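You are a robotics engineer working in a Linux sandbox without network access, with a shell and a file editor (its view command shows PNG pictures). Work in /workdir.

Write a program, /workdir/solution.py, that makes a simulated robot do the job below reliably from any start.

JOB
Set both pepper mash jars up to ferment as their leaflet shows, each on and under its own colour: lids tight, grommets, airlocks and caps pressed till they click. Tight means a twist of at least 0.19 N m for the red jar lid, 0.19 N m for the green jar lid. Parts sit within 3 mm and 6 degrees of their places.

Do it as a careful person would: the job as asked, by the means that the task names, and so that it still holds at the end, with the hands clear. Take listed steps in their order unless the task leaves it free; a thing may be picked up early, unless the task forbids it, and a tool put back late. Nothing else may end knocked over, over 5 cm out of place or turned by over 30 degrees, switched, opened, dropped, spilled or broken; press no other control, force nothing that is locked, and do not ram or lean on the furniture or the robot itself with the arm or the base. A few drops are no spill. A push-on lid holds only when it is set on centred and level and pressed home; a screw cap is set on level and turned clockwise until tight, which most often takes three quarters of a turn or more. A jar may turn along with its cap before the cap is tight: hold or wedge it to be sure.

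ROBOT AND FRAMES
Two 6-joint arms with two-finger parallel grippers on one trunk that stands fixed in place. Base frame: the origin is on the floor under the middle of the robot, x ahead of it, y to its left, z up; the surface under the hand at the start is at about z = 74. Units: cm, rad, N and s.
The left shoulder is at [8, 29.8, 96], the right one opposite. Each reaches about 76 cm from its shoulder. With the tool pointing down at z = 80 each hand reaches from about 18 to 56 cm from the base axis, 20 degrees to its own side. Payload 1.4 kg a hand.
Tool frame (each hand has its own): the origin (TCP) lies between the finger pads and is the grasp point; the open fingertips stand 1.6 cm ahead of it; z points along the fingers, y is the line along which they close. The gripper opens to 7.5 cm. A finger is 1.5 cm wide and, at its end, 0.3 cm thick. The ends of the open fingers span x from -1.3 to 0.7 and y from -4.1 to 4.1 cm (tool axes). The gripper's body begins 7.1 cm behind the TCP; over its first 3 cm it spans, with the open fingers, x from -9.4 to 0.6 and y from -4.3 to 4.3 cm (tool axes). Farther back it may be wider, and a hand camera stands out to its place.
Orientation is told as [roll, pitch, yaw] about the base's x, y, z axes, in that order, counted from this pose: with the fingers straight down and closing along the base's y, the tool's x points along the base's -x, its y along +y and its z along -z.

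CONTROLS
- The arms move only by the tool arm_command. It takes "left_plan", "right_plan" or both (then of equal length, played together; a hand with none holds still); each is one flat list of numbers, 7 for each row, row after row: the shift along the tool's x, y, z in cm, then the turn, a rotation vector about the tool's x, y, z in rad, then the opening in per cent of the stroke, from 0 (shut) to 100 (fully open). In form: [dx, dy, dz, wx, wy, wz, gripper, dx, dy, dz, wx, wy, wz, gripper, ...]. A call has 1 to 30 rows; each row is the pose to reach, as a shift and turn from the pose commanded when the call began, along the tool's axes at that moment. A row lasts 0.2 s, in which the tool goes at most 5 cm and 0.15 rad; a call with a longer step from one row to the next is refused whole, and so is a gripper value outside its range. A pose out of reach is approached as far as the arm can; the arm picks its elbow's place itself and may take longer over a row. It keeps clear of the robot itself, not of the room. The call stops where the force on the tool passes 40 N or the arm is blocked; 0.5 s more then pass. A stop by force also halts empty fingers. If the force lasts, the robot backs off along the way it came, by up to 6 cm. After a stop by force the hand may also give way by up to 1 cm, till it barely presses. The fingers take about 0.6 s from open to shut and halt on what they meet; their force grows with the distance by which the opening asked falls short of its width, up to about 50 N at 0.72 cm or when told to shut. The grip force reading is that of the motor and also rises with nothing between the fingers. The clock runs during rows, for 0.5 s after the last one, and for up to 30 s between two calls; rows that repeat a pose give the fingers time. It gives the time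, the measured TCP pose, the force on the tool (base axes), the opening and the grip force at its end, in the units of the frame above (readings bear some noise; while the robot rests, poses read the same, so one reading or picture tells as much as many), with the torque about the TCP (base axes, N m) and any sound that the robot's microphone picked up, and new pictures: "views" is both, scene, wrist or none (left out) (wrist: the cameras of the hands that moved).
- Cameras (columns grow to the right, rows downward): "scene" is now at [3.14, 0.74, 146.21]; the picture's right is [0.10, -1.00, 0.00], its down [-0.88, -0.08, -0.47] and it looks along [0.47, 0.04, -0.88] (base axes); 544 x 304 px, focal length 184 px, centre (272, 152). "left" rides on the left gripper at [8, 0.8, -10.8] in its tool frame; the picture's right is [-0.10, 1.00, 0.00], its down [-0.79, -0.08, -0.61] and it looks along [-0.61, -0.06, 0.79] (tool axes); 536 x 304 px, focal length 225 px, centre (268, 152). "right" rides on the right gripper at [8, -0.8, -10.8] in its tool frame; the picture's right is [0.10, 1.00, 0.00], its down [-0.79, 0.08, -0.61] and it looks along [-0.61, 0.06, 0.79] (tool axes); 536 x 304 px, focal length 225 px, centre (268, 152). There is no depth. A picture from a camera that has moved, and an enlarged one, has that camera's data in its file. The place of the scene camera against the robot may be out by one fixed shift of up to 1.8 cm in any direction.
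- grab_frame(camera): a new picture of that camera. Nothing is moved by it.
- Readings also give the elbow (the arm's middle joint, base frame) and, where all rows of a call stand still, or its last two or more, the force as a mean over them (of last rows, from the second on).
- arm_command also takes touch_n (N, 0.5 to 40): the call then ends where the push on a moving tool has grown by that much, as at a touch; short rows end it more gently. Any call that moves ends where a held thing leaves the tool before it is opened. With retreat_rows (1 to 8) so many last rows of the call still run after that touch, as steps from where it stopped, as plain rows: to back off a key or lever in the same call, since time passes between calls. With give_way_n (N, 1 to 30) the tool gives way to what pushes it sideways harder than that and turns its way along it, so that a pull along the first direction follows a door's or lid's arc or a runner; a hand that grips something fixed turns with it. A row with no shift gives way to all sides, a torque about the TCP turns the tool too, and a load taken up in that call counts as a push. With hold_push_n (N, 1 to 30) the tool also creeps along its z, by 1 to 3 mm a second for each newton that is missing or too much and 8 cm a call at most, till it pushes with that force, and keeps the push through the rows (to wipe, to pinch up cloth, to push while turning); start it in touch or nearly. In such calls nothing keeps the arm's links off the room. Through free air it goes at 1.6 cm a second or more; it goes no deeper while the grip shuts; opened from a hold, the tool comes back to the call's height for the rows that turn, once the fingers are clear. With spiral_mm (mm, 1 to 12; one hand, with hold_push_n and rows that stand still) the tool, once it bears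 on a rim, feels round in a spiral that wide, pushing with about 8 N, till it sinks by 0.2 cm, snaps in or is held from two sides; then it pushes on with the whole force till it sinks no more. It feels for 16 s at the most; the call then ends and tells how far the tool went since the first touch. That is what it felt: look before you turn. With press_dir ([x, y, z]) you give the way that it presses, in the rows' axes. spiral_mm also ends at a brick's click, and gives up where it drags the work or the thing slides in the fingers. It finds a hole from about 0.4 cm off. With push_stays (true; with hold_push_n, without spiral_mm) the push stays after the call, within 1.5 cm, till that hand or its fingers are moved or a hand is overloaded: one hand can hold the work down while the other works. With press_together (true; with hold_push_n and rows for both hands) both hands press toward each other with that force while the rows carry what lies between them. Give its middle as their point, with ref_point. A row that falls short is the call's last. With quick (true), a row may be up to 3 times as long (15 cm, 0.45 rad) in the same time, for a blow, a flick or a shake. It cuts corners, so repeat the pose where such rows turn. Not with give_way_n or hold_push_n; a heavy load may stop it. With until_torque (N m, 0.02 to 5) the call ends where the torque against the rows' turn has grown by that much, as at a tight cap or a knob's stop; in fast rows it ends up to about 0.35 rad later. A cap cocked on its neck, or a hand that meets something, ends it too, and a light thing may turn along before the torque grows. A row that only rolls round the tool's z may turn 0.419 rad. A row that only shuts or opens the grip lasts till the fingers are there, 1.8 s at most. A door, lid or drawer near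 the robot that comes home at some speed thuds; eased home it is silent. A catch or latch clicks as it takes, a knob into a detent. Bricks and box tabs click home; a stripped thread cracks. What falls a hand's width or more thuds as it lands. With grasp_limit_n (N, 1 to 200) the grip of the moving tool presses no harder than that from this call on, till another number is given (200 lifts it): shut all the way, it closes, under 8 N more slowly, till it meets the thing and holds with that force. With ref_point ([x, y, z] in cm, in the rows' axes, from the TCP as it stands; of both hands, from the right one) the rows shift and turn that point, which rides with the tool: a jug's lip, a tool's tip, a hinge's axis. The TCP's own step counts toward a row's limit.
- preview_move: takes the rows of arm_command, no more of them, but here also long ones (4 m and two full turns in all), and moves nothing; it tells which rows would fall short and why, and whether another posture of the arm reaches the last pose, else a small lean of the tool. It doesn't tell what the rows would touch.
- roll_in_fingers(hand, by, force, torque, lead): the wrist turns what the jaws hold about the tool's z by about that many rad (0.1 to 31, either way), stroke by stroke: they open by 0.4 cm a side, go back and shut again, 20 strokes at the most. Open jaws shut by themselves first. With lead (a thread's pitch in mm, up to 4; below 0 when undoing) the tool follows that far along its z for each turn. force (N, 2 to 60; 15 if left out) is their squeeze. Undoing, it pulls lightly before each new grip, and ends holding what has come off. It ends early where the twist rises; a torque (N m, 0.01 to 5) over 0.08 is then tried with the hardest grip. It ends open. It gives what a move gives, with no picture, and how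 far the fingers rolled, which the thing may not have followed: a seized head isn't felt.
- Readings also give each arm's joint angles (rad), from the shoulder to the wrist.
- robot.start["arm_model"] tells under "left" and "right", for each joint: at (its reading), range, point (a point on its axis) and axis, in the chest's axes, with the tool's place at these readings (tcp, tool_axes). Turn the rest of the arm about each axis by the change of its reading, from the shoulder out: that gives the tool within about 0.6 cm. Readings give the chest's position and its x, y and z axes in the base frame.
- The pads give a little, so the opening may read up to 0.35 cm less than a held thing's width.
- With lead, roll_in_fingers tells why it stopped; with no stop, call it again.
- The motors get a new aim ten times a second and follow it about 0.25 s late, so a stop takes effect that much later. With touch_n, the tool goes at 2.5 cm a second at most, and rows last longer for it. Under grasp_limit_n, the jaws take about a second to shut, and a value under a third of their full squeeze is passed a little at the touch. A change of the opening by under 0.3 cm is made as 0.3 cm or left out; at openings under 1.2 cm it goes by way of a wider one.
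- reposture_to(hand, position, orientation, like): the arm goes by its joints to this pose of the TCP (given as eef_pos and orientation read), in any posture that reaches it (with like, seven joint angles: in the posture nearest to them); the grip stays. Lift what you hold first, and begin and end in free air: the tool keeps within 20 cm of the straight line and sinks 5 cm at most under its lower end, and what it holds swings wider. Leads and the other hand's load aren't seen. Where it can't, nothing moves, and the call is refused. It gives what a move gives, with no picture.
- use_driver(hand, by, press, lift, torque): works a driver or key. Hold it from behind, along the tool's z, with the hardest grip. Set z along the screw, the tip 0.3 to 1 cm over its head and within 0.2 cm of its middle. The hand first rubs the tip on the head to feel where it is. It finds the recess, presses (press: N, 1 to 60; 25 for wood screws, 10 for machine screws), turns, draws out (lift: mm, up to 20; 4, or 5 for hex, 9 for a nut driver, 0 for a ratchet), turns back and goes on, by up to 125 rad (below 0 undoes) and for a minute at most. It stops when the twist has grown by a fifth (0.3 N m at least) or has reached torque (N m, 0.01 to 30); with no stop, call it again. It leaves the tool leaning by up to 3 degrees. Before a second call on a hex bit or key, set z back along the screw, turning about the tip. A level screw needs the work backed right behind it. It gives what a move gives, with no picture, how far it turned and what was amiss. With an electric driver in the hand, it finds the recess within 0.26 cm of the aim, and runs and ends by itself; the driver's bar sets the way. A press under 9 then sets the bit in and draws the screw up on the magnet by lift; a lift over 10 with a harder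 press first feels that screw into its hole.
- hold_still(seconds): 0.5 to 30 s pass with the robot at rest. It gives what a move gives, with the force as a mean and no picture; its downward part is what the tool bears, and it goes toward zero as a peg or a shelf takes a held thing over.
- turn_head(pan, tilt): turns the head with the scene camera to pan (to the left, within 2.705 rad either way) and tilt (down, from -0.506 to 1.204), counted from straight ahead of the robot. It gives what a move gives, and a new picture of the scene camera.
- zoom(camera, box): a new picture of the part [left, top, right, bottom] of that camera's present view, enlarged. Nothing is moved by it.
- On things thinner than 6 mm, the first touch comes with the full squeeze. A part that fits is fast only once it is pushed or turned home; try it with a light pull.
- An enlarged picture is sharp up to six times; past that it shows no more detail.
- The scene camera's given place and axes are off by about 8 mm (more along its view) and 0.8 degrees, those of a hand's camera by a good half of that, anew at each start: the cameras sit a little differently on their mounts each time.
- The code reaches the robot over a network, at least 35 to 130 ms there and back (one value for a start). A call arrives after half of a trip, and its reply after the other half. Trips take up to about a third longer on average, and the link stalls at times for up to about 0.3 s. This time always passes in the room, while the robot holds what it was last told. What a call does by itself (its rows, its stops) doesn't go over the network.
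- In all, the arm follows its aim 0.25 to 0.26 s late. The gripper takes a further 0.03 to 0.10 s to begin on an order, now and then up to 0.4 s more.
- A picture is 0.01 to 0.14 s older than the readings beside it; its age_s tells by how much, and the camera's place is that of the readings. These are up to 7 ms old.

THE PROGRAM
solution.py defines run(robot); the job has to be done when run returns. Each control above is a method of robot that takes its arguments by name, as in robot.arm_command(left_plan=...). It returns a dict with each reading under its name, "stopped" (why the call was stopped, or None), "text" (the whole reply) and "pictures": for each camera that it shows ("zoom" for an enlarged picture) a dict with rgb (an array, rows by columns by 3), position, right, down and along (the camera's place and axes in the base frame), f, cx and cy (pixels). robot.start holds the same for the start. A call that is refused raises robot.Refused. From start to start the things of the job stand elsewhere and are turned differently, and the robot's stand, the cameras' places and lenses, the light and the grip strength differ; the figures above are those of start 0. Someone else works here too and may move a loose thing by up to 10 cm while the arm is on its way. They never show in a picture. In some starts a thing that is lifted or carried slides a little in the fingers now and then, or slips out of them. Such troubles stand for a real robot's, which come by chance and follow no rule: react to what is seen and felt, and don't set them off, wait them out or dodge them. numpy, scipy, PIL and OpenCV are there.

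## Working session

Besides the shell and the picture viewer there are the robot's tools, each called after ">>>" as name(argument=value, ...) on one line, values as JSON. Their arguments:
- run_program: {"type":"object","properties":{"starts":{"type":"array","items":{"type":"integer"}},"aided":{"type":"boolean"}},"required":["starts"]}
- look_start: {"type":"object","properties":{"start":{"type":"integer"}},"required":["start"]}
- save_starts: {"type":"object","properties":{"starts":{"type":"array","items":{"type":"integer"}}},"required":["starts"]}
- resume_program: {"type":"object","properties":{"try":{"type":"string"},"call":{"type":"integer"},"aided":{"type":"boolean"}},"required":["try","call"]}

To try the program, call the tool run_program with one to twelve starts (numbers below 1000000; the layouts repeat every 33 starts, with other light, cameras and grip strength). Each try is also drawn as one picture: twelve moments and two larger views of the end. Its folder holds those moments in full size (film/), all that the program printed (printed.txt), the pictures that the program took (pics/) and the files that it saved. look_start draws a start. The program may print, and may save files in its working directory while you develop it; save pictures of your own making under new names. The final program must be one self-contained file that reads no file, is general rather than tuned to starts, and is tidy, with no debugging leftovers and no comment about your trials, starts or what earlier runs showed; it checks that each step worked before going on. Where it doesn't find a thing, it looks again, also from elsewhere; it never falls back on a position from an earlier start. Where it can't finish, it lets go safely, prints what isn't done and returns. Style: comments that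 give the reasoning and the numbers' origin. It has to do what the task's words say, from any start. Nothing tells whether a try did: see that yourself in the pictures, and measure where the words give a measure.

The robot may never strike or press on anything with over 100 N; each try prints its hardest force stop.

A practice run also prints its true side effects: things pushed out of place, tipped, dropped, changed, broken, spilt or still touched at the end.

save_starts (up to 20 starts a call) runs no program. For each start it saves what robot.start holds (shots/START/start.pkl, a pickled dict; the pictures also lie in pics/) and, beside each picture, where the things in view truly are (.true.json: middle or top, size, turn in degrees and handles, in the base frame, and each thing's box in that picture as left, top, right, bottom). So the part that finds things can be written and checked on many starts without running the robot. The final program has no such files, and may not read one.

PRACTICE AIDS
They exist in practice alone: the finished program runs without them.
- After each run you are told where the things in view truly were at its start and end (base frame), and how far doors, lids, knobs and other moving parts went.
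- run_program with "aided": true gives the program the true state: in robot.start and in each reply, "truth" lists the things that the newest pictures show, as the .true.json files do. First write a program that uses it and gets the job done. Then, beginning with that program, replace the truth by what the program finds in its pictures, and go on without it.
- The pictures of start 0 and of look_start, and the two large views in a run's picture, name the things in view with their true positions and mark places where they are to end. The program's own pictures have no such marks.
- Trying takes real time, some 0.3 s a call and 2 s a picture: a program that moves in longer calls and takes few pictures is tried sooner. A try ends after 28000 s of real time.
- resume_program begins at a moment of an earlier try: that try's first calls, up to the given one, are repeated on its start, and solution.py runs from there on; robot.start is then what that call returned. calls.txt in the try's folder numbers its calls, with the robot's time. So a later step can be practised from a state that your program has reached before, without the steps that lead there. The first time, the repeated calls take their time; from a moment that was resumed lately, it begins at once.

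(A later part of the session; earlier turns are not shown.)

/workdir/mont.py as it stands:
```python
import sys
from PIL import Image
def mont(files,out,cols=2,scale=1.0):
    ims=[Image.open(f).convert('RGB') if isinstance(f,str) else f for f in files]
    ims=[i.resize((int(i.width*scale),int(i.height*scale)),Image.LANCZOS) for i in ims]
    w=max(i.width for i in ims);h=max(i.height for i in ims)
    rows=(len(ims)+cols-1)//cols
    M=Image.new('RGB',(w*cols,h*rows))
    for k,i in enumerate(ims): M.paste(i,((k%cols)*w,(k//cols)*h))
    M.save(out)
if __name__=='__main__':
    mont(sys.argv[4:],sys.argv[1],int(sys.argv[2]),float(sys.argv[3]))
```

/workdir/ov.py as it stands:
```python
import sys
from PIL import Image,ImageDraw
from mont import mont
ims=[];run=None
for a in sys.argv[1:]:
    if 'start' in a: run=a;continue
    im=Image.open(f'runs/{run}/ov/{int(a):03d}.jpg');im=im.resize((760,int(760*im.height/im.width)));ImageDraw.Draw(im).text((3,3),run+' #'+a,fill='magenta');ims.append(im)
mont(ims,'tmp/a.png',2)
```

>>> run_program(starts=[4,5,8,13,1,3], aided=true)

```text
start 4: the program ran to its end; ended at 1137 s after 971 calls; force stops 1, the hardest at 43 N; side effects: none; picture: runs/023_start4/film.png
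truly, at the start (base frame, cm): jar stand middle [53.9, 3.6, 75.6], turned -91.0 degrees; red mash jar middle [58.1, 24.0, 78.6], turned -89.0 degrees; glass weight middle [32.5, 24.5, 75.1], turned -92.0 degrees; white airlock bell middle [40.3, 8.4, 75.5], turned -103.0 degrees; green mash jar middle [46.6, -14.6, 78.6], turned -70.0 degrees; glass weight middle [30.2, -12.6, 75.1], turned -148.0 degrees; white airlock bell middle [37.1, -11.7, 75.5], turned 173.0 degrees; red jar lid middle [46.3, 23.6, 74.9], turned -33.0 degrees; red grommet middle [44.1, 2.6, 74.8], turned 3.0 degrees; red airlock middle [45.8, 34.7, 75.7], turned 129.0 degrees; red airlock cap middle [28.4, 38.1, 74.8], turned -49.0 degrees; green jar lid middle [39.9, -5.0, 74.9], turned 89.0 degrees; green grommet middle [35.3, 1.8, 74.8], turned -1.0 degrees; green airlock middle [28.8, -20.3, 75.7], turned 127.0 degrees; green airlock cap middle [28.9, 5.7, 74.8], turned 93.0 degrees; airlock rack middle [54.0, 33.5, 75.2], turned -90.0 degrees
truly, at the end (base frame, cm): jar stand middle [53.9, 3.6, 75.6], turned -91.0 degrees; red mash jar middle [54.6, 9.4, 79.8], turned -92.0 degrees; glass weight middle [54.5, 9.2, 82.1], turned -52.0 degrees; green mash jar middle [53.4, -2.0, 80.0], turned -122.0 degrees; glass weight middle [50.6, -0.4, 79.1], turned -98.0 degrees; white airlock bell middle [45.8, 2.7, 79.5], turned -119.0 degrees; red jar lid middle [54.6, 9.4, 83.9], turned -176.0 degrees; red grommet middle [54.6, 9.4, 85.0], turned 10.0 degrees; red airlock middle [54.6, 9.4, 87.5], turned 155.0 degrees; red airlock cap middle [54.6, 9.4, 90.7], turned -170.0 degrees; green jar lid middle [49.9, 0.2, 79.9], turned -125.0 degrees; green grommet middle [48.9, 0.8, 79.9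], turned 61.0 degrees; green airlock middle [46.8, 2.1, 79.8], turned -121.0 degrees; green airlock cap middle [35.1, 2.5, 74.8], turned 83.0 degrees
red jar: the red jar doesn't go in
green cap: the green airlock is not where it should be
green cap: the green airlock is not where it should be
green cap: the green airlock is not where it should be
While backing off: stopped in row 14 (right hand): the force on the tool passed its limit at 43 N (the readings are from after the stop); the commanded pose is now the measured one
green cap: the green airlock is not where it should be
green cap: the green airlock is not where it should be
Not done: the cap of the green jar

start 5: the program ran to its end; ended at 858 s after 750 calls; force stops 0; side effects: none; picture: runs/023_start5/film.png
truly, at the start (base frame, cm): jar stand middle [49.4, 4.4, 75.6], turned -93.0 degrees; red mash jar middle [38.7, 36.0, 78.6], turned -115.0 degrees; glass weight middle [46.9, 25.9, 75.1], turned -129.0 degrees; white airlock bell middle [67.8, 27.1, 75.5], turned 179.0 degrees; green mash jar middle [49.8, -12.9, 78.6], turned -93.0 degrees; glass weight middle [42.0, -21.9, 75.1], turned 88.0 degrees; white airlock bell middle [31.3, -10.8, 75.5], turned 45.0 degrees; red jar lid middle [33.5, 24.7, 74.9], turned 87.0 degrees; red grommet middle [38.4, 17.7, 74.8], turned -166.0 degrees; red airlock middle [59.3, 13.5, 75.7], turned 121.0 degrees; red airlock cap middle [36.1, 9.7, 74.8], turned 129.0 degrees; green jar lid middle [41.0, -13.3, 74.9], turned 115.0 degrees; green grommet middle [36.7, -5.6, 74.8], turned -80.0 degrees; green airlock middle [48.9, -19.4, 75.7], turned 159.0 degrees; green airlock cap middle [32.0, -19.9, 74.8], turned -68.0 degrees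; airlock rack middle [54.0, 33.5, 75.2], turned -90.0 degrees
truly, at the end (base frame, cm): jar stand middle [49.5, 4.4, 75.6], turned -93.0 degrees; red mash jar middle [49.8, 10.2, 79.9], turned -3.0 degrees; glass weight middle [47.4, 10.0, 79.6], turned -84.0 degrees; green mash jar middle [49.8, -1.4, 79.8], turned -96.0 degrees; glass weight middle [49.8, -1.2, 82.1], turned 107.0 degrees; white airlock bell middle [31.3, -10.8, 75.5], turned 45.0 degrees; red jar lid middle [45.7, 9.9, 79.8], turned -91.0 degrees; red grommet middle [44.5, 9.8, 79.8], turned -81.0 degrees; red airlock middle [42.1, 9.6, 79.7], turned 92.0 degrees; red airlock cap middle [38.3, 16.4, 74.8], turned 149.0 degrees; green jar lid middle [49.8, -1.4, 83.9], turned 13.0 degrees; green grommet middle [49.8, -1.4, 85.0], turned -59.0 degrees; green airlock middle [48.7, -19.3, 75.7], turned 159.0 degrees; green airlock cap middle [32.0, -19.9, 74.8], turned -68.0 degrees
green airlock: no room for the right hand
green airlock: no room for the right hand
green airlock: no room for the right hand
green airlock: no room for the right hand
green airlock: no room for the right hand
red cap: the red airlock is not where it should be
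red cap: the red airlock is not where it should be
red cap: the red airlock is not where it should be
red cap: the red airlock is not where it should be
red cap: the red airlock is not where it should be
Not done: the airlock of the green jar
Not done: the bell of the green jar
Not done: the cap of the red jar
Not done: the cap of the green jar

start 8: the program ran to its end; ended at 875 s after 798 calls; force stops 0; side effects: none; picture: runs/023_start8/film.png
truly, at the start (base frame, cm): jar stand middle [50.1, 7.0, 75.6], turned -49.0 degrees; red mash jar middle [49.9, 25.0, 78.6], turned 153.0 degrees; glass weight middle [31.8, 20.1, 75.1], turned -95.0 degrees; white airlock bell middle [40.7, 38.7, 75.5], turned 18.0 degrees; green mash jar middle [53.4, -14.9, 78.6], turned 34.0 degrees; glass weight middle [31.3, 3.0, 75.1], turned -101.0 degrees; white airlock bell middle [44.6, -19.2, 75.5], turned 152.0 degrees; red jar lid middle [39.4, 26.5, 74.9], turned 23.0 degrees; red grommet middle [69.9, 31.0, 74.8], turned 67.0 degrees; red airlock middle [58.6, 29.7, 75.7], turned -97.0 degrees; red airlock cap middle [35.1, 35.2, 74.8], turned -92.0 degrees; green jar lid middle [38.7, -10.9, 74.9], turned 79.0 degrees; green grommet middle [28.7, -5.0, 74.8], turned 117.0 degrees; green airlock middle [62.9, -28.4, 75.7], turned 109.0 degrees; green airlock cap middle [38.8, -22.1, 74.8], turned -178.0 degrees; airlock rack middle [53.9, 33.5, 75.2], turned -91.0 degrees
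truly, at the end (base frame, cm): jar stand middle [50.0, 7.0, 75.6], turned -50.0 degrees; red mash jar middle [46.8, 11.8, 79.8], turned 128.0 degrees; glass weight middle [46.9, 12.0, 82.1], turned -118.0 degrees; green mash jar middle [54.3, 3.0, 79.8], turned 38.0 degrees; glass weight middle [54.4, 3.2, 82.1], turned -133.0 degrees; white airlock bell middle [44.6, -19.2, 75.5], turned 152.0 degrees; red jar lid middle [46.8, 11.8, 83.9], turned -71.0 degrees; red grommet middle [46.8, 11.8, 85.0], turned 16.0 degrees; red airlock middle [46.8, 11.8, 87.5], turned 163.0 degrees; red airlock cap middle [46.8, 11.8, 90.7], turned -114.0 degrees; green jar lid middle [54.3, 3.0, 83.9], turned -29.0 degrees; green grommet middle [54.3, 3.0, 85.0], turned 158.0 degrees; green airlock middle [62.9, -28.4, 75.7], turned 109.0 degrees; green airlock cap middle [38.8, -22.1, 74.8], turned -178.0 degrees
green jar: the stand is not where it should be
red lid: the red lid doesn't go in
green airlock: the green airlock is out of reach
green airlock: the green airlock is out of reach
green airlock: the green airlock is out of reach
green airlock: the green airlock is out of reach
green airlock: the green airlock is out of reach
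Not done: the airlock of the green jar
Not done: the bell of the green jar
Not done: the cap of the green jar

start 13: the program ran to its end; ended at 982 s after 881 calls; force stops 0; side effects: none; picture: runs/023_start13/film.png
truly, at the start (base frame, cm): jar stand middle [57.9, 4.7, 75.6], turned -97.0 degrees; red mash jar middle [52.8, 22.0, 78.6], turned -11.0 degrees; glass weight middle [50.6, 36.7, 75.1], turned 22.0 degrees; white airlock bell middle [48.1, 4.6, 75.5], turned 7.0 degrees; green mash jar middle [67.7, -21.9, 78.6], turned -137.0 degrees; glass weight middle [51.4, -21.8, 75.1], turned -122.0 degrees; white airlock bell middle [60.7, -10.7, 75.5], turned 1.0 degrees; red jar lid middle [61.9, 25.5, 74.9], turned 72.0 degrees; red grommet middle [45.1, 33.0, 74.8], turned 172.0 degrees; red airlock middle [38.2, 40.6, 75.7], turned 123.0 degrees; red airlock cap middle [37.6, 28.6, 74.8], turned 135.0 degrees; green jar lid middle [43.4, 14.3, 74.9], turned 53.0 degrees; green grommet middle [38.6, -3.9, 74.8], turned 94.0 degrees; green airlock middle [41.7, -23.5, 75.7], turned 90.0 degrees; green airlock cap middle [51.9, -11.8, 74.8], turned -127.0 degrees; airlock rack middle [59.0, 33.5, 75.2], turned -90.0 degrees
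truly, at the end (base frame, cm): jar stand middle [57.9, 4.7, 75.6], turned -98.0 degrees; red mash jar middle [59.3, 10.3, 79.8], turned -9.0 degrees; glass weight middle [59.2, 10.5, 82.1], turned 3.0 degrees; green mash jar middle [57.8, -1.1, 79.8], turned -99.0 degrees; glass weight middle [57.6, -1.0, 82.1], turned -97.0 degrees; red jar lid middle [59.3, 10.3, 83.9], turned -37.0 degrees; red grommet middle [59.3, 10.3, 85.0], turned 127.0 degrees; red airlock middle [59.3, 10.3, 87.5], turned 158.0 degrees; red airlock cap middle [59.4, 10.3, 90.8], turned 85.0 degrees; green jar lid middle [57.8, -1.1, 83.9], turned -120.0 degrees; green grommet middle [57.8, -1.1, 85.0], turned 107.0 degrees; green airlock middle [57.8, -1.1, 87.5], turned -154.0 degrees; green airlock cap middle [57.8, -1.2, 90.8], turned -111.0 degrees
green lid: the green lid doesn't go in
green lid: the green lid doesn't go in
green bell: the bell is not where it should be

start 1: the program ran to its end; ended at 910 s after 738 calls; force stops 0; side effects: none; picture: runs/023_start1/film.png
truly, at the start (base frame, cm): jar stand middle [50.4, 10.0, 75.6], turned -90.0 degrees; red mash jar middle [45.0, 42.5, 78.6], turned -30.0 degrees; glass weight middle [49.8, 30.0, 75.1], turned -74.0 degrees; white airlock bell middle [39.2, 8.7, 75.5], turned -26.0 degrees; green mash jar middle [50.3, -6.6, 78.6], turned -149.0 degrees; glass weight middle [39.0, 2.1, 75.1], turned 131.0 degrees; white airlock bell middle [33.2, -5.8, 75.5], turned -101.0 degrees; red jar lid middle [31.0, 5.4, 74.9], turned -171.0 degrees; red grommet middle [60.0, 12.8, 74.8], turned 67.0 degrees; red airlock middle [35.3, 30.6, 75.7], turned -98.0 degrees; red airlock cap middle [32.1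, 44.2, 74.8], turned 80.0 degrees; green jar lid middle [39.4, -11.6, 74.9], turned 93.0 degrees; green grommet middle [64.9, -6.4, 74.8], turned -128.0 degrees; green airlock middle [43.2, -13.9, 75.7], turned -29.0 degrees; green airlock cap middle [32.2, -12.7, 74.8], turned -69.0 degrees; airlock rack middle [53.8, -19.1, 75.2], turned -91.0 degrees
truly, at the end (base frame, cm): jar stand middle [50.4, 10.0, 75.6], turned -90.0 degrees; red mash jar middle [51.1, 15.7, 79.8], turned -91.0 degrees; glass weight middle [50.9, 15.9, 82.1], turned -85.0 degrees; green mash jar middle [51.0, 4.2, 79.8], turned 178.0 degrees; glass weight middle [51.1, 4.0, 82.1], turned 170.0 degrees; red jar lid middle [51.1, 15.7, 83.9], turned 112.0 degrees; red grommet middle [51.1, 15.7, 85.0], turned 40.0 degrees; red airlock middle [51.1, 15.7, 87.5], turned 162.0 degrees; red airlock cap middle [51.1, 15.7, 90.7], turned -27.0 degrees; green jar lid middle [51.0, 4.2, 83.9], turned -21.0 degrees; green grommet middle [51.0, 4.2, 85.0], turned -117.0 degrees; green airlock middle [51.0, 4.2, 87.5], turned 116.0 degrees; green airlock cap middle [51.0, 4.2, 90.7], turned -38.0 degrees
red weight: the weight is not where it should be

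start 3: the program ran to its end; ended at 680 s after 651 calls; force stops 0; side effects: none; picture: runs/023_start3/film.png
truly, at the start (base frame, cm): jar stand middle [63.1, 9.8, 75.6], turned -94.0 degrees; red mash jar middle [80.0, 40.8, 78.6], turned 142.0 degrees; glass weight middle [53.0, 42.4, 75.1], turned 119.0 degrees; white airlock bell middle [50.3, 35.9, 75.5], turned -79.0 degrees; green mash jar middle [41.8, 19.1, 78.6], turned 18.0 degrees; glass weight middle [49.6, 6.3, 75.1], turned 158.0 degrees; white airlock bell middle [67.1, -11.3, 75.5], turned -35.0 degrees; red jar lid middle [50.8, 21.1, 74.9], turned 148.0 degrees; red grommet middle [43.5, 35.4, 74.8], turned 100.0 degrees; red airlock middle [67.8, 27.2, 75.7], turned 112.0 degrees; red airlock cap middle [56.0, 32.1, 74.8], turned 83.0 degrees; green jar lid middle [51.3, -8.9, 74.9], turned -177.0 degrees; green grommet middle [53.3, 13.9, 74.8], turned 130.0 degrees; green airlock middle [44.7, -18.2, 75.7], turned 35.0 degrees; green airlock cap middle [44.1, -10.6, 74.8], turned -65.0 degrees; airlock rack middle [64.0, 38.5, 75.2], turned -90.0 degrees
truly, at the end (base frame, cm): jar stand middle [63.0, 9.8, 75.6], turned -95.0 degrees; red mash jar middle [80.0, 40.8, 78.6], turned 142.0 degrees; glass weight middle [53.0, 42.4, 75.1], turned 119.0 degrees; white airlock bell middle [50.3, 35.9, 75.5], turned -79.0 degrees; green mash jar middle [63.2, 4.0, 79.8], turned 83.0 degrees; glass weight middle [63.1, 3.8, 82.1], turned 165.0 degrees; red jar lid middle [50.8, 21.1, 74.9], turned 148.0 degrees; red grommet middle [43.5, 35.4, 74.8], turned 100.0 degrees; red airlock middle [67.8, 27.2, 75.7], turned 112.0 degrees; red airlock cap middle [56.0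, 32.1, 74.8], turned 83.0 degrees; green jar lid middle [63.2, 4.0, 83.9], turned 36.0 degrees; green grommet middle [63.2, 4.0, 85.0], turned 118.0 degrees; green airlock middle [63.2, 4.0, 87.5], turned 155.0 degrees; green airlock cap middle [63.2, 4.0, 90.8], turned -78.0 degrees
red jar: the red jar is out of reach
red jar: the red jar is out of reach
red jar: the red jar is out of reach
red jar: the red jar is not where it should be
red jar: the red jar is not where it should be
green jar: the green jar is not where it should be
green cap: the green cap doesn't go in
green cap: the green cap doesn't go in
Not done: the jar of the red jar
Not done: the weight of the red jar
Not done: the lid of the red jar
Not done: the grommet of the red jar
Not done: the airlock of the red jar
Not done: the bell of the red jar
Not done: the cap of the red jar
```

```bash
cd /workdir && grep -v "heard" runs/023_start4/log.txt | cut -c1-170 | head -150
```

```text
survey #4 t7 missing []
== red jar t7 call 12
  pick red jar [60.39 24.6  78.57] left [ 1. 25.  1.  1.] w 4.84 #4
    picked gap 4.77 hold err [-0.08  0.03 -0.03  0.07  0.07 -0.09] t31
  at seat left lean 25 gap 4.77 stroke 0 r 53
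  look t35 est [ 0.06 -0.11] z 4.24 tilt 0.3 | true [-0.27  0.02] z 4.30 tilt 0/0 #9 met 0.39 0.87
  look t37 est [-0.18  0.06] z 3.23 tilt 0.5 | true [-0.57  0.22] z 3.30 tilt 1/0 #10 met 0.38 0.84
  look t38 est [0.08 0.  ] z 3.35 tilt 0.3 | true [-0.27  0.12] z 3.50 tilt 0/0 #11 met 0.36 0.88
  sunk(aim 0, 2) False t41 est [0.03 0.02] z 3.02 tilt 0.2  
  look t42 est [-0.21  0.19] z 3.42 tilt 0.7 | true [-0.57  0.32] z 3.50 tilt 1/0 #12 met 0.38 0.80
  look t43 est [ 0.23 -0.08] z 3.84 tilt 0.7 | true [-0.17  0.12] z 4.00 tilt 0/0 #13 met 0.34 0.88
  look t48 est [ 0.15 -0.02] z 3.83 tilt 0.6 | true [-0.27  0.12] z 4.00 tilt 0/0 #14 met 0.37 0.86
  sunk(aim 2, 2) False t52 est [ 0.01 -0.  ] z 2.99 tilt 0.2  
  look t53 est [-0.22  0.12] z 3.32 tilt 0.7 | true [-0.57  0.32] z 3.40 tilt 1/0 #15 met 0.42 0.84
  look t55 est [ 0.2  -0.08] z 3.77 tilt 0.7 | true [-0.27  0.12] z 3.90 tilt 0/0 #16 met 0.35 0.88
  sunk(aim 0, 2) False t57 est [-0.01  0.01] z 2.99 tilt 0.1  
  look t58 est [-0.2   0.15] z 3.25 tilt 0.5 | true [-0.57  0.32] z 3.30 tilt 1/0 #17 met 0.37 0.81
  look t64 est [ 0.35 -0.11] z 3.82 tilt 0.9 | true [-0.07  0.12] z 4.00 tilt 0/0 #18 met 0.35 0.89
  look t65 est [ 0.29 -0.08] z 3.79 tilt 0.8 | true [-0.17  0.12] z 4.00 tilt 0/0 #19 met 0.37 0.89
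  sunk(aim 0, 2) False t68 est [0.05 0.  ] z 2.95 tilt 0.2  
  look t69 est [-0.3   0.17] z 3.16 tilt 0.8 | true [-0.67  0.32] z 3.20 tilt 1/0 #20 met 0.45 0.84
  look t72 est [ 0.16 -0.05] z 3.65 tilt 0.5 | true [-0.27  0.12] z 3.90 tilt 0/0 #21 met 0.35 0.88
  look t74 est [0.07 0.03] z 3.63 tilt 0.3 | true [-0.37  0.22] z 3.80 tilt 0/0 #22 met 0.36 0.88
  sunk(aim 0, 2) False t76 est [-0.15  0.11] z 2.93 tilt 0.6  
  look t78 est [-0.2   0.09] z 3.43 tilt 0.5 | true [-0.57  0.22] z 3.60 tilt 1/0 #23 met 0.42 0.85
  look t80 est [ 0.16 -0.17] z 3.71 tilt 0.6 | true [-0.27  0.02] z 3.90 tilt 0/0 #24 met 0.37 0.88
  look t81 est [ 0.12 -0.15] z 3.70 tilt 0.5 | true [-0.27  0.02] z 3.90 tilt 0/0 #25 met 0.39 0.89
  sunk(aim 0, 2) False t84 est [ 0.   -0.12] z 2.85 tilt 0.5  
TROUBLE the red jar doesn't go in #25 call 83 ['bring']
survey #28 t98 missing []
== red jar t98 call 98
  pick red jar [63.73 32.68 78.58] left [ 1.36 35.    1.    1.  ] w 4.84 #28
    picked gap 4.7 hold err [ 0.05 -0.    0.06 -0.45  0.77 -0.19] t111
  at seat left lean 34 gap 4.7 stroke 0 r 53
  look t115 est [-0.26  0.18] z 4.36 tilt 1.1 | true [-0.47  0.22] z 4.30 tilt 1/0 #32 met 0.53 0.92
  look t117 est [-0.13 -0.02] z 3.46 tilt 0.2 | true [-0.37  0.02] z 3.50 tilt 0/0 #33 met 0.53 0.93
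  look t119 est [ 0.09 -0.07] z 3.53 tilt 0.2 | true [-0.07  0.02] z 3.50 tilt 0/0 #34 met 0.53 0.93
  sunk(aim 0, 5) True t125 est [ 0.17 -0.06] z 2.37 tilt 0.2  
  look t130 est [0.11 0.  ] z 1.13 tilt 0.1 | true [-0.07  0.02] z 1.20 tilt 0/0 #35 met 0.50 0.91
== green jar t130 call 126
  pick green jar [ 46.82 -14.15  78.57] left [ 0.98 35.    1.    0.99] w 4.84 #35
    picked gap 4.79 hold err [-0.07  0.11 -0.04 -0.51 -0.08  0.06] t141
  at seat left lean 35 gap 4.79 stroke 0 r 58
  look t145 est [-0.02 -0.01] z 4.54 tilt 0.5 | true [-0.07  0.1 ] z 4.60 tilt 0/0 #39 met 0.68 0.84
  look t147 est [-0.26  0.05] z 3.33 tilt 0.5 | true [-0.27  0.2 ] z 3.40 tilt 0/0 #40 met 0.70 0.71
  look t152 est [0.12 0.01] z 3.52 tilt 0.7 | true [0.03 0.1 ] z 3.50 tilt 1/0 #41 met 0.71 0.83
  look t154 est [ 0.05 -0.03] z 3.40 tilt 0.6 | true [0.03 0.1 ] z 3.40 tilt 1/0 #42 met 0.67 0.86
  sunk(aim 0, 2) False t156 est [ 0.   -0.03] z 2.88 tilt 0.2  
  look t157 est [-0.24 -0.06] z 3.49 tilt 0.4 | true [-0.27  0.1 ] z 3.50 tilt 0/0 #43 met 0.69 0.70
  look t160 est [ 0.2  -0.06] z 3.56 tilt 0.5 | true [0.13 0.1 ] z 3.60 tilt 1/0 #44 met 0.71 0.80
  look t161 est [ 0.06 -0.05] z 3.46 tilt 0.2 | true [0.03 0.1 ] z 3.50 tilt 1/0 #45 met 0.68 0.83
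  sunk(aim 0, 2) False t164 est [-0.01 -0.05] z 2.82 tilt 0.3  
  look t165 est [-0.26  0.12] z 3.31 tilt 0.8 | true [-0.27  0.2 ] z 3.30 tilt 0/0 #46 met 0.69 0.73
  look t167 est [ 0.2  -0.12] z 3.98 tilt 1.0 | true [ 0.13 -0.  ] z 3.90 tilt 1/0 #47 met 0.69 0.78
  sunk(aim 0, 6) False t174 est [ 0.08 -0.15] z 2.38 tilt 0.2  
  look t179 est [ 0.01 -0.1 ] z 1.05 tilt 0.7 | true [ 0.03 -0.  ] z 1.20 tilt 0/0 #48 met 0.47 0.86
== red weight t179 call 175
  pick weight [32.55 25.01 75.07] left [ 0.97 25.    1.    1.  ] w 1.44 #48
    picked gap 1.34 hold err [-0.01  0.06 -0.02  0.75 -0.26  0.34] t193
  at seat left lean 24 gap 1.34 stroke 0 r 53
  look t197 est [-0.22  0.02] z 10.39 tilt 1.0 | true [-0.2  0.1] z 10.30 tilt 1/0 #52 met 0.76 0.39
  look t199 est [-0.23  0.19] z 9.37 tilt 0.9 | true [-0.2  0.2] z 9.30 tilt 0/0 #53 met 0.82 0.43
  look t205 est [ 0.06 -0.05] z 9.60 tilt 0.5 | true [0.1 0. ] z 9.50 tilt 1/0 #54 met 0.79 0.44
  sunk(aim 0, 2) True t207 est [-0.26  0.04] z 8.21 tilt 1.1  
  look t208 est [-0.26  0.04] z 7.23 tilt 0.5 | true [-0.2  0.1] z 7.20 tilt 0/0 #55 met 0.80 0.44
  look t210 est [0.   0.01] z 7.67 tilt 0.5 | true [0.1 0.1] z 7.60 tilt 1/0 #56 met 0.79 0.45
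  before release t210 est [0.   0.01] z 7.67 tilt 0.5 | true [0.  0.1] z 7.60 tilt 1/0 #56 met -1.00 -1.00
  look t213 est [-0.02 -0.08] z 5.88 tilt 0.0 | true [ 0.  -0.1] z 5.80 tilt 0/0 #57 met 0.84 0.47
== green weight t213 call 208
  pick weight [ 30.47 -12.27  75.08] left [ 0.97 35.    0.98  0.99] w 1.44 #57
    picked gap 1.32 hold err [ 0.02 -0.03 -0.04  0.75 -0.07  0.14] t224
  at seat left lean 34 gap 1.32 stroke 0 r 58
  look t228 est [-0.13 -0.33] z 10.69 tilt 0.7 | true [-0.2 -0.3] z 10.60 tilt 1/0 #61 met 0.75 0.55
  look t230 est [-0.19  0.08] z 9.40 tilt 0.6 | true [-0.3  0.1] z 9.30 tilt 1/0 #62 met 0.78 0.58
  look t238 est [0.03 0.01] z 9.52 tilt 0.5 | true [-0.1  0. ] z 9.40 tilt 0/0 #63 met 0.81 0.50
  look t240 est [ 0.02 -0.03] z 9.53 tilt 0.5 | true [-0.1  0. ] z 9.40 tilt 0/0 #64 met 0.76 0.51
  sunk(aim 5, 2) True t248 est [-0.14  0.1 ] z 8.32 tilt 1.0  
  look t249 est [-0.09  0.07] z 7.66 tilt 0.5 | true [-0.2  0.1] z 7.50 tilt 1/0 #65 met 0.72 0.49
  look t255 est [ 0.03 -0.07] z 7.66 tilt 0.1 | true [ 0.  -0.1] z 7.60 tilt 0/0 #66 met 0.74 0.52
  look t256 est [0.1  0.04] z 7.65 tilt 0.4 | true [0. 0.] z 7.60 tilt 0/0 #67 met 0.75 0.48
  before release t260 est [-0.02  0.01] z 7.58 tilt 0.1 | true [-0.1  0. ] z 7.50 tilt 1/0 #67 met -1.00 -1.00
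  look t262 est [-0.03  0.02] z 5.86 tilt 0.0 | true [-0.1  0. ] z 5.80 tilt 0/0 #68 met 0.76 0.55
== red lid t262 call 258
  pick red lid [46.28 24.14 74.85] left [ 0.99 25.    0.99  0.99] w 5.56 #68
    picked gap 5.44 hold err [ 0.05 -0.01 -0.13 -0.12  0.03 -0.11] t274
  at seat left lean 25 gap 5.44 stroke 108 r 53
  look t279 est [-0.19 -0.13] z 10.48 tilt 0.5 | true [-0.1 -0.1] z 10.40 tilt 0/0 yaw 2 -91 #72 met 0.89 0.32
  look t280 est [-0.19  0.04] z 9.49 tilt 0.5 | true [-0.1  0.1] z 9.50 tilt 0/0 yaw 2 -91 #73 met 0.89 0.23
  look t285 est [ 0.13 -0.02] z 9.80 tilt 0.7 | true [0.2 0. ] z 9.70 tilt 1/0 yaw 2 -91 #74 met 0.89 0.30
  sunk(aim 0, 6) False t292 est [-0.11  0.05] z 8.46 tilt 0.4  
    twist 11 11 10 11 12 13 11 13 13 12 17 13 15 11 z 8.00
  look t310 est [0.02 0.01] z 8.16 tilt 0.0 | true [0. 0.] z 8.30 tilt 0/0 yaw -106 -91 #75 met 0.91 0.62
    twist 11 14 10 11 11 9 11 13 13 9 12 12 16 12 z 7.80
  look t333 est [ 0.02 -0.01] z 8.07 tilt 0.0 | true [0. 0.] z 8.20 tilt 0/0 yaw 148 -93 #76 met 0.91 0.53
    twist 13 16 14 10 14 13 10 11 12 15 17 14 14 15 z 7.70
  look t355 est [0.02 0.02] z 7.95 tilt 0.0 | true [0. 0.] z 8.10 tilt 0/0 yaw 41 -93 #77 met 0.91 0.49
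    twist 15 15 11 13 12 11 9 10 17 13 12 12 17 14 z 7.57
  look t377 est [ 0.02 -0.  ] z 7.84 tilt 0.0 | true [0. 0.] z 7.90 tilt 0/0 yaw -66 -93 #78 met 0.92 0.54
    twist 15 13 10 10 12 17 16 14 13 13 19 22 38 38 z 7.54
  look t400 est [0.02 0.02] z 7.72 tilt 0.0 | true [0. 0.] z 7.80 tilt 0/0 yaw -171 -93 #79 met 0.93 0.58
    twist 35 40 48 z 7.56
  look t413 est [0.02 0.02] z 7.78 tilt 0.0 | true [0. 0.] z 7.80 tilt 0/0 yaw -177 -93 #80 met 0.85 0.33
== green lid t413 call 388
  pick green lid [39.92 -4.63 74.84] left [ 0.96 35.    0.98  0.98] w 5.56 #80
    picked gap 5.46 hold err [ 0.01 -0.01 -0.09 -0.19 -0.17 -0.06] t427
  at seat left lean 35 gap 5.46 stroke 78 r 58
  look t433 est [-0.14 -0.28] z 10.49 tilt 2.0 | true [-0.1 -0.3] z 10.30 tilt 2/0 yaw 156 -91 #84 met 0.95 0.60
  look t435 est [-0.09  0.11] z 9.46 tilt 0.6 | true [0.  0.1] z 9.40 tilt 0/0 yaw 157 -91 #85 met 0.94 0.47
  look t438 est [ 0.08 -0.11] z 9.28 tilt 0.8 | true [ 0.2 -0.1] z 9.20 tilt 1/0 yaw 157 -91 #86 met 0.95 0.71
  look t442 est [-0.01  0.04] z 9.25 tilt 0.4 | true [0.1 0.1] z 9.20 tilt 1/0 yaw 157 -91 #87 met 0.95 0.59
  sunk(aim 5, 2) True t449 est [-0.16  0.06] z 8.38 tilt 0.6  
    twist 15 15 17 14 12 15 11 15 17 17 z 7.99
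  look t463 est [0.03 0.02] z 8.27 tilt 0.0 | true [0. 0.] z 8.30 tilt 0/0 yaw 79 -91 #88 met 0.93 0.59
    twist 11 14 11 9 20 13 14 17 16 19 z 7.83
  look t480 est [ 0.03 -0.  ] z 8.18 tilt 0.0 | true [0. 0.] z 8.20 tilt 0/0 yaw 2 -92 #89 met 0.94 0.49
    twist 13 15 9 17 8 10 12 9 16 12 z 7.80
  look t498 est [ 0.03 -0.  ] z 8.09 tilt 0.0 | true [0. 0.] z 8.20 tilt 0/0 yaw -75 -92 #90 met 0.94 0.47
    twist 12 14 14 14 13 15 13 17 14 17 z 7.69
  look t515 est [ 0.03 -0.  ] z 8.02 tilt 0.0 | true [0. 0.] z 8.10 tilt 0/0 yaw -152 -93 #91 met 0.94 0.56
    twist 15 14 13 14 16 16 13 13 18 17 z 7.59
  look t533 est [0.04 0.02] z 7.93 tilt 0.0 | true [0. 0.] z 8.00 tilt 0/0 yaw 131 -93 #92 met 0.94 0.52
    twist 14 14 19 11 15 18 13 17 14 14 z 7.49
  look t551 est [0.04 0.  ] z 7.85 tilt 0.0 | true [0. 0.] z 7.90 tilt 0/0 yaw 54 -93 #93 met 0.92 0.51
    twist 13 13 18 12 9 15 19 30 37 34 36 40 40 z 7.41
  look t572 est [0.02 0.  ] z 7.75 tilt 0.0 | true [0. 0.] z 7.80 tilt 0/0 yaw -23 -93 #94 met 0.94 0.56
    twist 42 50 z 7.50
  look t583 est [ 0.02 -0.  ] z 7.78 tilt 0.0 | true [0. 0.] z 7.80 tilt 0/0 yaw -26 -93 #95 met 0.90 0.61
== red grommet t583 call 533
  pick red grommet [44.09  3.07 74.75] left [ 0.97 25.    0.96  1.  ] w 2.38 #95
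    picked gap 1.91 hold err [-0.05  0.04 -0.05 -0.19 -0.5   0.21] t594
  at seat left lean 26 gap 1.91 stroke 0 r 52
  look t599 est [-0.15 -0.04] z 2.92 tilt 0.7 | true [-0.1 -0.1] z 2.80 tilt 1/0 #99 met 0.89 0.82
  look t600 est [-0.11 -0.11] z 2.10 tilt 0.6 | true [-0.1 -0.2] z 2.00 tilt 0/0 #100 met 0.88 0.79
  look t604 est [ 0.05 -0.07] z 2.05 tilt 0.6 | true [ 0.1 -0.1] z 2.00 tilt 1/0 #101 met 0.87 0.79
  sunk(aim 0, 2) True t606 est [-0.06  0.01] z 1.36 tilt 0.3  
  at seat left lean 25 gap 3.72 stroke 0 r 53
  look t611 est [-0.05 -0.  ] z 1.44 tilt 0.3 | true [ 0.  -0.1] z 1.30 tilt 0/0 #102 met 0.86 0.88
  sunk(aim 3, 2) True t616 est [-0.05 -0.  ] z 1.43 tilt 0.3  
    push 8 z 1.29
    push 17 z 1.29
    push 22 z 1.16
  look t627 est [-0.06  0.  ] z 1.43 tilt 0.3 | true [0. 0.] z 1.20 tilt 0/0 #103 met 0.42 0.93
== green grommet t627 call 569
  pick green grommet [35.23  2.21 74.76] left [ 0.99 35.    1.    0.99] w 2.38 #103
    picked gap 2.02 hold err [-0.05  0.05 -0.09 -0.37  0.34  0.05] t638
  at seat left lean 35 gap 2.02 stroke 0 r 58
  look t642 est [-0.32 -0.06] z 3.06 tilt 0.4 | true [-0.4 -0.1] z 3.00 tilt 0/0 #107 met 0.89 0.87
  look t644 est [-0.16  0.14] z 1.97 tilt 0.3 | true [-0.2  0.1] z 1.90 tilt 0/0 #108 met 0.94 0.85
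  look t647 est [ 0.03 -0.  ] z 2.01 tilt 0.3 | true [ 0.1 -0.1] z 1.90 tilt 1/0 #109 met 0.91 0.86
  sunk(aim 0, 6) False t653 est [-0.02  0.05] z 1.38 tilt 0.2  
```

View /workdir/runs/023_start4/film.png

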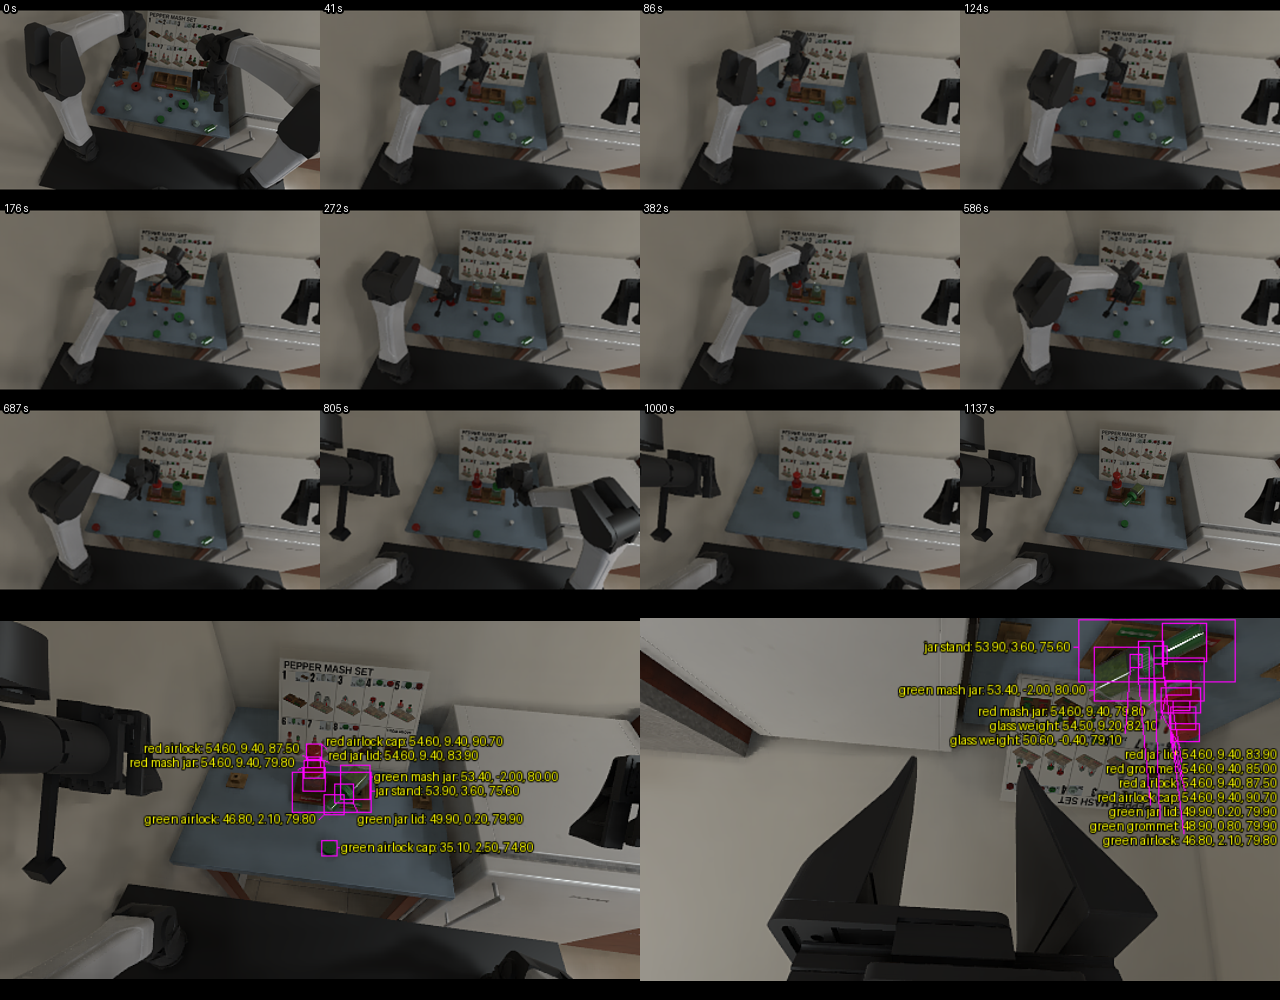

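```bash
cd /workdir && awk '/== red airlock/{p=1} p' runs/023_start4/log.txt | grep -v "at seat\|picked" | cut -c1-150 | awk '/== green airlock/{p=1} p'
```

```text
== green airlock t712 call 638
  pick green airlock [ 28.8  -19.95  75.71] right [  0.93 -90.     0.93   1.  ] w 3.38 #119
  pick green airlock [ 44.1  -12.29  75.69] right [ 0.92 70.    0.95  1.  ] w 3.38 #124
  look t783 est [ 0.01 -0.05] z 2.64 tilt 1.2 | true [0. 0.] z 2.70 tilt 2/0 #128 met 0.77 0.88
  look t784 est [-0.    0.01] z 1.95 tilt 0.3 | true [-0.1  0. ] z 2.00 tilt 1/0 #129 met 0.75 0.91
  look t786 est [0.1  0.02] z 2.13 tilt 0.4 | true [0. 0.] z 2.20 tilt 0/0 #130 met 0.78 0.93
  sunk(aim 0, 2) False t788 est [0.05 0.01] z 1.34 tilt 0.6  
    push 8 z -0.07
    push 8 z -0.05
    push 17 z -0.08
   [802] heard snap
    push 22 z -0.16
  look t805 est [0.05 0.12] z -0.17 tilt 0.8 | true [0.1 0. ] z -0.10 tilt 0/0 #131 met 0.74 0.91
== red bell t805 call 691
  pick bell [40.07  8.69 75.45] left [ 1.   30.    1.    0.99] w 2.22 #131
  look t828 est [-0.26 -0.14] z 7.90 tilt 0.7 | true [-0.2 -0.2] z 7.90 tilt 0/0 #135 met 0.94 0.77
  look t830 est [-0.08 -0.07] z 7.30 tilt 0.2 | true [-0.1 -0.1] z 7.30 tilt 1/0 #136 met 0.94 0.85
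  look t833 est [0.04 0.01] z 7.14 tilt 0.6 | true [0. 0.] z 7.10 tilt 2/0 #137 met 0.94 0.87
  sunk(aim 0, 2) True t836 est [-0.11  0.07] z 5.81 tilt 1.0  
  look t839 est [-0.09 -0.07] z 3.10 tilt 0.0 | true [-0.1 -0.2] z 3.10 tilt 0/0 #138 met -1.00 0.89
== green bell t839 call 719
  pick bell [ 36.93 -11.49  75.45] left [ 0.98 40.    1.    0.97] w 2.22 #138
  look t855 est [-0.14 -0.26] z 8.15 tilt 0.5 | true [-0.1 -0.2] z 8.10 tilt 1/0 #142 met 0.86 0.79
  look t857 est [-0.19 -0.01] z 7.09 tilt 0.7 | true [-0.1  0. ] z 7.00 tilt 1/0 #143 met 0.95 0.83
  look t859 est [ 0.04 -0.06] z 7.22 tilt 1.0 | true [ 0.1 -0.1] z 7.20 tilt 2/0 #144 met 0.92 0.79
  sunk(aim 0, 2) True t861 est [-0.18  0.09] z 5.80 tilt 1.0  
  look t870 est [-0.07 -0.04] z 3.10 tilt 0.0 | true [-0.1  0.1] z 3.20 tilt 6/6 #145 met -1.00 0.53
== red cap t870 call 743
  pick red cap [27.98 38.45 74.77] left [ 0.89 30.    0.86  0.99] w 3.94 #145
  look t896 est [-0.03 -0.1 ] z 8.22 tilt 0.2 | true [ 0.1 -0.2] z 8.20 tilt 0/0 #149 met 0.95 0.83
  look t898 est [-0.13 -0.02] z 6.98 tilt 0.2 | true [ 0.  -0.1] z 6.90 tilt 0/0 #150 met 0.97 0.79
  look t899 est [ 0.05 -0.03] z 7.01 tilt 0.3 | true [ 0.1 -0.1] z 7.00 tilt 1/0 #151 met 0.96 0.86
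  sunk(aim 0, 2) False t902 est [-0.03  0.  ] z 6.51 tilt 0.6  
  look t903 est [-0.14  0.02] z 7.13 tilt 1.6 | true [0. 0.] z 7.00 tilt 2/0 #152 met 0.98 0.88
  look t904 est [0.08 0.02] z 7.30 tilt 0.6 | true [0.2 0. ] z 7.30 tilt 1/0 #153 met 0.99 0.88
  sunk(aim 0, 3) True t908 est [-0.07  0.09] z 6.05 tilt 0.9  
  look t912 est [-0.09  0.06] z 6.00 tilt 0.8 | true [0. 0.] z 6.00 tilt 0/0 #154 met 0.91 0.87
  sunk(aim 2, 1) True t915 est [-0.09  0.06] z 6.11 tilt 0.8  
   [918] heard snap
    push 8 z 5.87
  look t920 est [-0.1   0.06] z 5.98 tilt 0.9 | true [0. 0.] z 5.80 tilt 0/0 #155 met 0.92 0.88
== green cap t920 call 782
  pick green cap [28.66  5.97 74.76] left [ 0.92 40.    1.    0.97] w 3.94 #155
TROUBLE the green airlock is not where it should be #160 call 799 ['bring', 'look', 'see', 'see']
survey #163 t955 missing []
== green cap t955 call 814
  pick green cap [34.41 -2.4  74.77] right [ 1.35 35.    1.    0.99] w 3.94 #163
TROUBLE the green airlock is not where it should be #168 call 830 ['bring', 'look', 'see', 'see']
survey #171 t1000 missing []
== green cap t1000 call 845
  pick green cap [39.6   7.86 74.77] right [ 1.77 35.    1.    0.99] w 3.94 #171
TROUBLE the green airlock is not where it should be #176 call 862 ['bring', 'look', 'see', 'see']
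   [1027] STOP stopped in row 14 (right hand): the force on the tool passed its limit at 43 N (the readings are from after the stop); the commanded po
survey #179 t1042 missing []
== green cap t1042 call 881
  pick green cap [38.39  7.45 74.77] right [ 2.09 40.    1.    0.99] w 3.94 #179
TROUBLE the green airlock is not where it should be #184 call 906 ['bring', 'look', 'see', 'see']
survey #187 t1087 missing []
== green cap t1087 call 921
  pick green cap [34.41 -2.38 74.77] left [ 2.56 35.    1.    0.99] w 3.94 #187
TROUBLE the green airlock is not where it should be #192 call 950 ['bring', 'look', 'see', 'see']
survey #195 t1135 missing []
survey #197 t1135 missing []
END t1135
```

```bash
cd /workdir && awk '/== red airlock/{p=1} p' runs/023_start5/log.txt | grep -v "picked" | cut -c1-150 | head -75
```

```text
== red airlock t562 call 494
  pick red airlock [59.3  13.46 75.68] left [  0.63 120.     0.54   1.  ] w 3.38 #85
  pick red airlock [38.03 25.84 75.69] left [ 0.96 70.    1.    1.  ] w 3.38 #89
  at seat left lean 69 gap 3.31 stroke 0 r 49
  look t600 est [-0.08  0.11] z 2.78 tilt 0.4 | true [-0.3  0.2] z 2.80 tilt 1/0 #93 met 0.79 0.80
  look t602 est [-0.09  0.11] z 1.81 tilt 0.5 | true [-0.3  0.2] z 1.80 tilt 1/0 #94 met 0.80 0.84
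  look t604 est [0.07 0.01] z 2.06 tilt 0.2 | true [-0.1  0.1] z 2.10 tilt 1/0 #95 met 0.80 0.87
  look t605 est [0.1 0. ] z 2.12 tilt 0.4 | true [-0.1  0.1] z 2.20 tilt 0/0 #96 met 0.81 0.89
  sunk(aim 0, 3) True t608 est [ 0.17 -0.08] z 0.58 tilt 0.6  
    push 8 z -0.09
    push 8 z -0.12
    push 17 z -0.10
   [622] heard snap
    push 22 z -0.18
  look t624 est [ 0.18 -0.02] z -0.18 tilt 0.6 | true [0. 0.] z -0.10 tilt 0/0 #97 met 0.70 0.90
== green airlock t624 call 540
  pick green airlock [ 49.02 -19.63  75.67] right [ 0.43 75.    0.7   1.  ] w 3.38 #97
TROUBLE no room for the right hand #98 call 543 ['bring', 'fetch', 'pick_up', 'pick_up', 'travel']
survey #100 t635 missing []
== green airlock t635 call 548
  pick green airlock [ 48.3  -20.04  75.67] right [ 0.68 75.    0.73  1.  ] w 3.38 #100
TROUBLE no room for the right hand #100 call 548 ['bring', 'fetch', 'pick_up', 'pick_up', 'travel']
survey #102 t635 missing []
== green airlock t635 call 552
  pick green airlock [ 48.28 -20.04  75.67] right [ 0.81 75.    0.73  1.  ] w 3.38 #102
TROUBLE no room for the right hand #102 call 552 ['bring', 'fetch', 'pick_up', 'pick_up', 'travel']
survey #104 t635 missing []
== green airlock t635 call 556
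  pick green airlock [ 48.28 -20.04  75.67] right [ 0.79 75.    0.73  1.  ] w 3.38 #104
TROUBLE no room for the right hand #104 call 556 ['bring', 'fetch', 'pick_up', 'pick_up', 'travel']
survey #106 t635 missing []
== green airlock t635 call 560
  pick green airlock [ 48.27 -20.04  75.67] right [ 0.67 75.    0.73  1.  ] w 3.38 #106
TROUBLE no room for the right hand #106 call 560 ['bring', 'fetch', 'pick_up', 'pick_up', 'travel']
survey #108 t635 missing []
== red bell t635 call 564
  pick bell [67.59 26.25 75.45] left [ 0.98 40.    1.    1.  ] w 2.22 #108
  at seat left lean 40 gap 2.12 stroke 0 r 49
  look t657 est [0.02 0.08] z 8.23 tilt 1.0 | true [0.  0.1] z 8.20 tilt 0/0 #112 met 0.75 0.66
  look t659 est [-0.13  0.09] z 7.14 tilt 0.4 | true [-0.1  0.1] z 7.10 tilt 1/0 #113 met 0.91 0.62
  look t661 est [0.03 0.02] z 7.24 tilt 0.5 | true [0.1 0. ] z 7.20 tilt 2/0 #114 met 0.87 0.65
  sunk(aim 0, 6) False t668 est [-0.13  0.11] z 5.63 tilt 1.6  
  look t676 est [0.03 0.03] z 3.10 tilt 0.0 | true [0.1 0. ] z 3.20 tilt 7/7 #115 met -1.00 0.57
== red cap t676 call 593
  pick red cap [35.88  9.18 74.76] left [ 1. 25.  1.  1.] w 3.94 #115
  at seat left lean 23 gap 3.85 stroke 0 r 49
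TROUBLE the red airlock is not where it should be #120 call 616 ['bring', 'look', 'see', 'see']
survey #123 t715 missing []
== red cap t715 call 629
  pick red cap [43.05 30.8  74.77] left [ 1.39 20.    1.    1.  ] w 3.94 #123
  at seat left lean 21 gap 3.91 stroke 0 r 49
TROUBLE the red airlock is not where it should be #128 call 646 ['bring', 'look', 'see', 'see']
survey #131 t750 missing []
== red cap t750 call 659
  pick red cap [33.23  5.91 74.77] left [ 1.76 25.    1.    1.  ] w 3.94 #131
  at seat left lean 25 gap 3.9 stroke 0 r 49
TROUBLE the red airlock is not where it should be #136 call 674 ['bring', 'look', 'see', 'see']
survey #139 t783 missing []
== red cap t783 call 687
  pick red cap [63.07 30.59 74.77] left [ 2.17 25.    1.    1.  ] w 3.94 #139
  at seat left lean 25 gap 3.91 stroke 0 r 48
TROUBLE the red airlock is not where it should be #144 call 705 ['bring', 'look', 'see', 'see']
survey #147 t820 missing ['stand']
== red cap t820 call 718
  pick red cap [43.12 25.82 74.77] left [ 2.57 25.    1.    1.  ] w 3.94 #147
  at seat left lean 25 gap 3.9 stroke 0 r 51
TROUBLE the red airlock is not where it should be #152 call 733 ['bring', 'look', 'see', 'see']
survey #155 t854 missing ['stand']
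survey #157 t854 missing ['stand']
END t854
```

```bash
cd /workdir && cat tmp/mv.py; ./py tmp/mv.py 023_start4 833 840 | cut -c1-200; echo; ./py tmp/mv.py 023_start4 859 871 | cut -c1-200; ./py ov.py 023_start4 137 138 144 145
```

```text
import sys
from dev import *
run,t0,t1=sys.argv[1],float(sys.argv[2]),float(sys.argv[3])
f=lambda v:' '.join('%4d'%x for x in np.round(v*1000))
for m in load_moves(run):
    if t0<=m['t']<=t1:
        a=m['aims'][-1]
        print('%5.1f %s n%2d'%(m['t'],'RL'[m['side']>0],len(m['aims'])),'da',f(a-m['a0']),'| dq',f(m['read']-m['r0']),'| lag',f(a-m['read']),'F',np.round(m['F']).astype(int),'z %.2f g%.2f'%(forward(m['read'],m['side'])[2,3],m['gap']),m['who'][0])
833.3 L n 2 da    1    0    6   -5    0    0 | dq    0    1    0   -4    0    0 | lag    0   -1    0   -2    0    0 F [-3  2 -1] z 95.39 g2.08 take_aim
834.8 L n 2 da    0   18    0    2    0    0 | dq    2   12    5   -2    2    0 | lag   -2    6   -5    2   -2    0 F [-5  2 -2] z 94.66 g2.08 sink
835.8 L n 2 da    2    6    5   -2    2    0 | dq   -1   12    0    0   -2    0 | lag    1    0    0    0    2    0 F [ 5 -2  2] z 94.06 g2.08 sink
837.2 L n 4 da  -12  -28   66  -71  -15  -10 | dq   -4   -9   50  -53   -7   -2 | lag   -8  -18   16  -17   -6   -8 F [ 6 -3  2] z 93.31 g2.08 glide
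838.0 L n 1 da    0    0    0    0    0    0 | dq   -1   -3   11  -11    0   -2 | lag   -7  -15    5   -6   -6   -6 F [ 6 -3  1] z 93.20 g2.77 release
839.4 L n 4 da   12  -39  -85  123    7    9 | dq    5  -41  -59  101    2    2 | lag    0  -12  -21   16    0    1 F [ 1  1 -2] z 96.34 g2.77 glide

859.0 L n 2 da    4   -2    6   -5    0    0 | dq    1    0    3  -14   -3    0 | lag   -1    0   -3    4    1    0 F [ 3 -2  1] z 94.84 g2.12 take_aim
860.3 L n 2 da    1   16    3   -4   -1    0 | dq    0   14    4   -1    1    0 | lag    0    2   -4    1   -1    0 F [-3  2 -2] z 93.93 g2.12 sink
861.4 L n 2 da    0    7    4   -1    1    0 | dq    0    7    3    3   -1    0 | lag    0    2   -3   -3    1    0 F [ 1 -1  0] z 93.42 g2.12 sink
862.8 L n 4 da  -13  -23   55  -61  -18    1 | dq   -6   -4   44  -53   -4    0 | lag   -7  -16    8  -11  -13    1 F [ 5 -4  1] z 92.66 g2.12 glide
868.5 L n 1 da    0    0    0    0    0    0 | dq   -1   -4    9   -8    0    0 | lag   -7  -11    0   -3  -13    1 F [ 6 -4  1] z 92.67 g2.27 release
869.9 L n 4 da   13  -56  -49  103   15    2 | dq    5  -16  -26   95    4    3 | lag    1  -52  -24    5   -2    0 F [-2  3 -9] z 93.35 g2.31 glide
```

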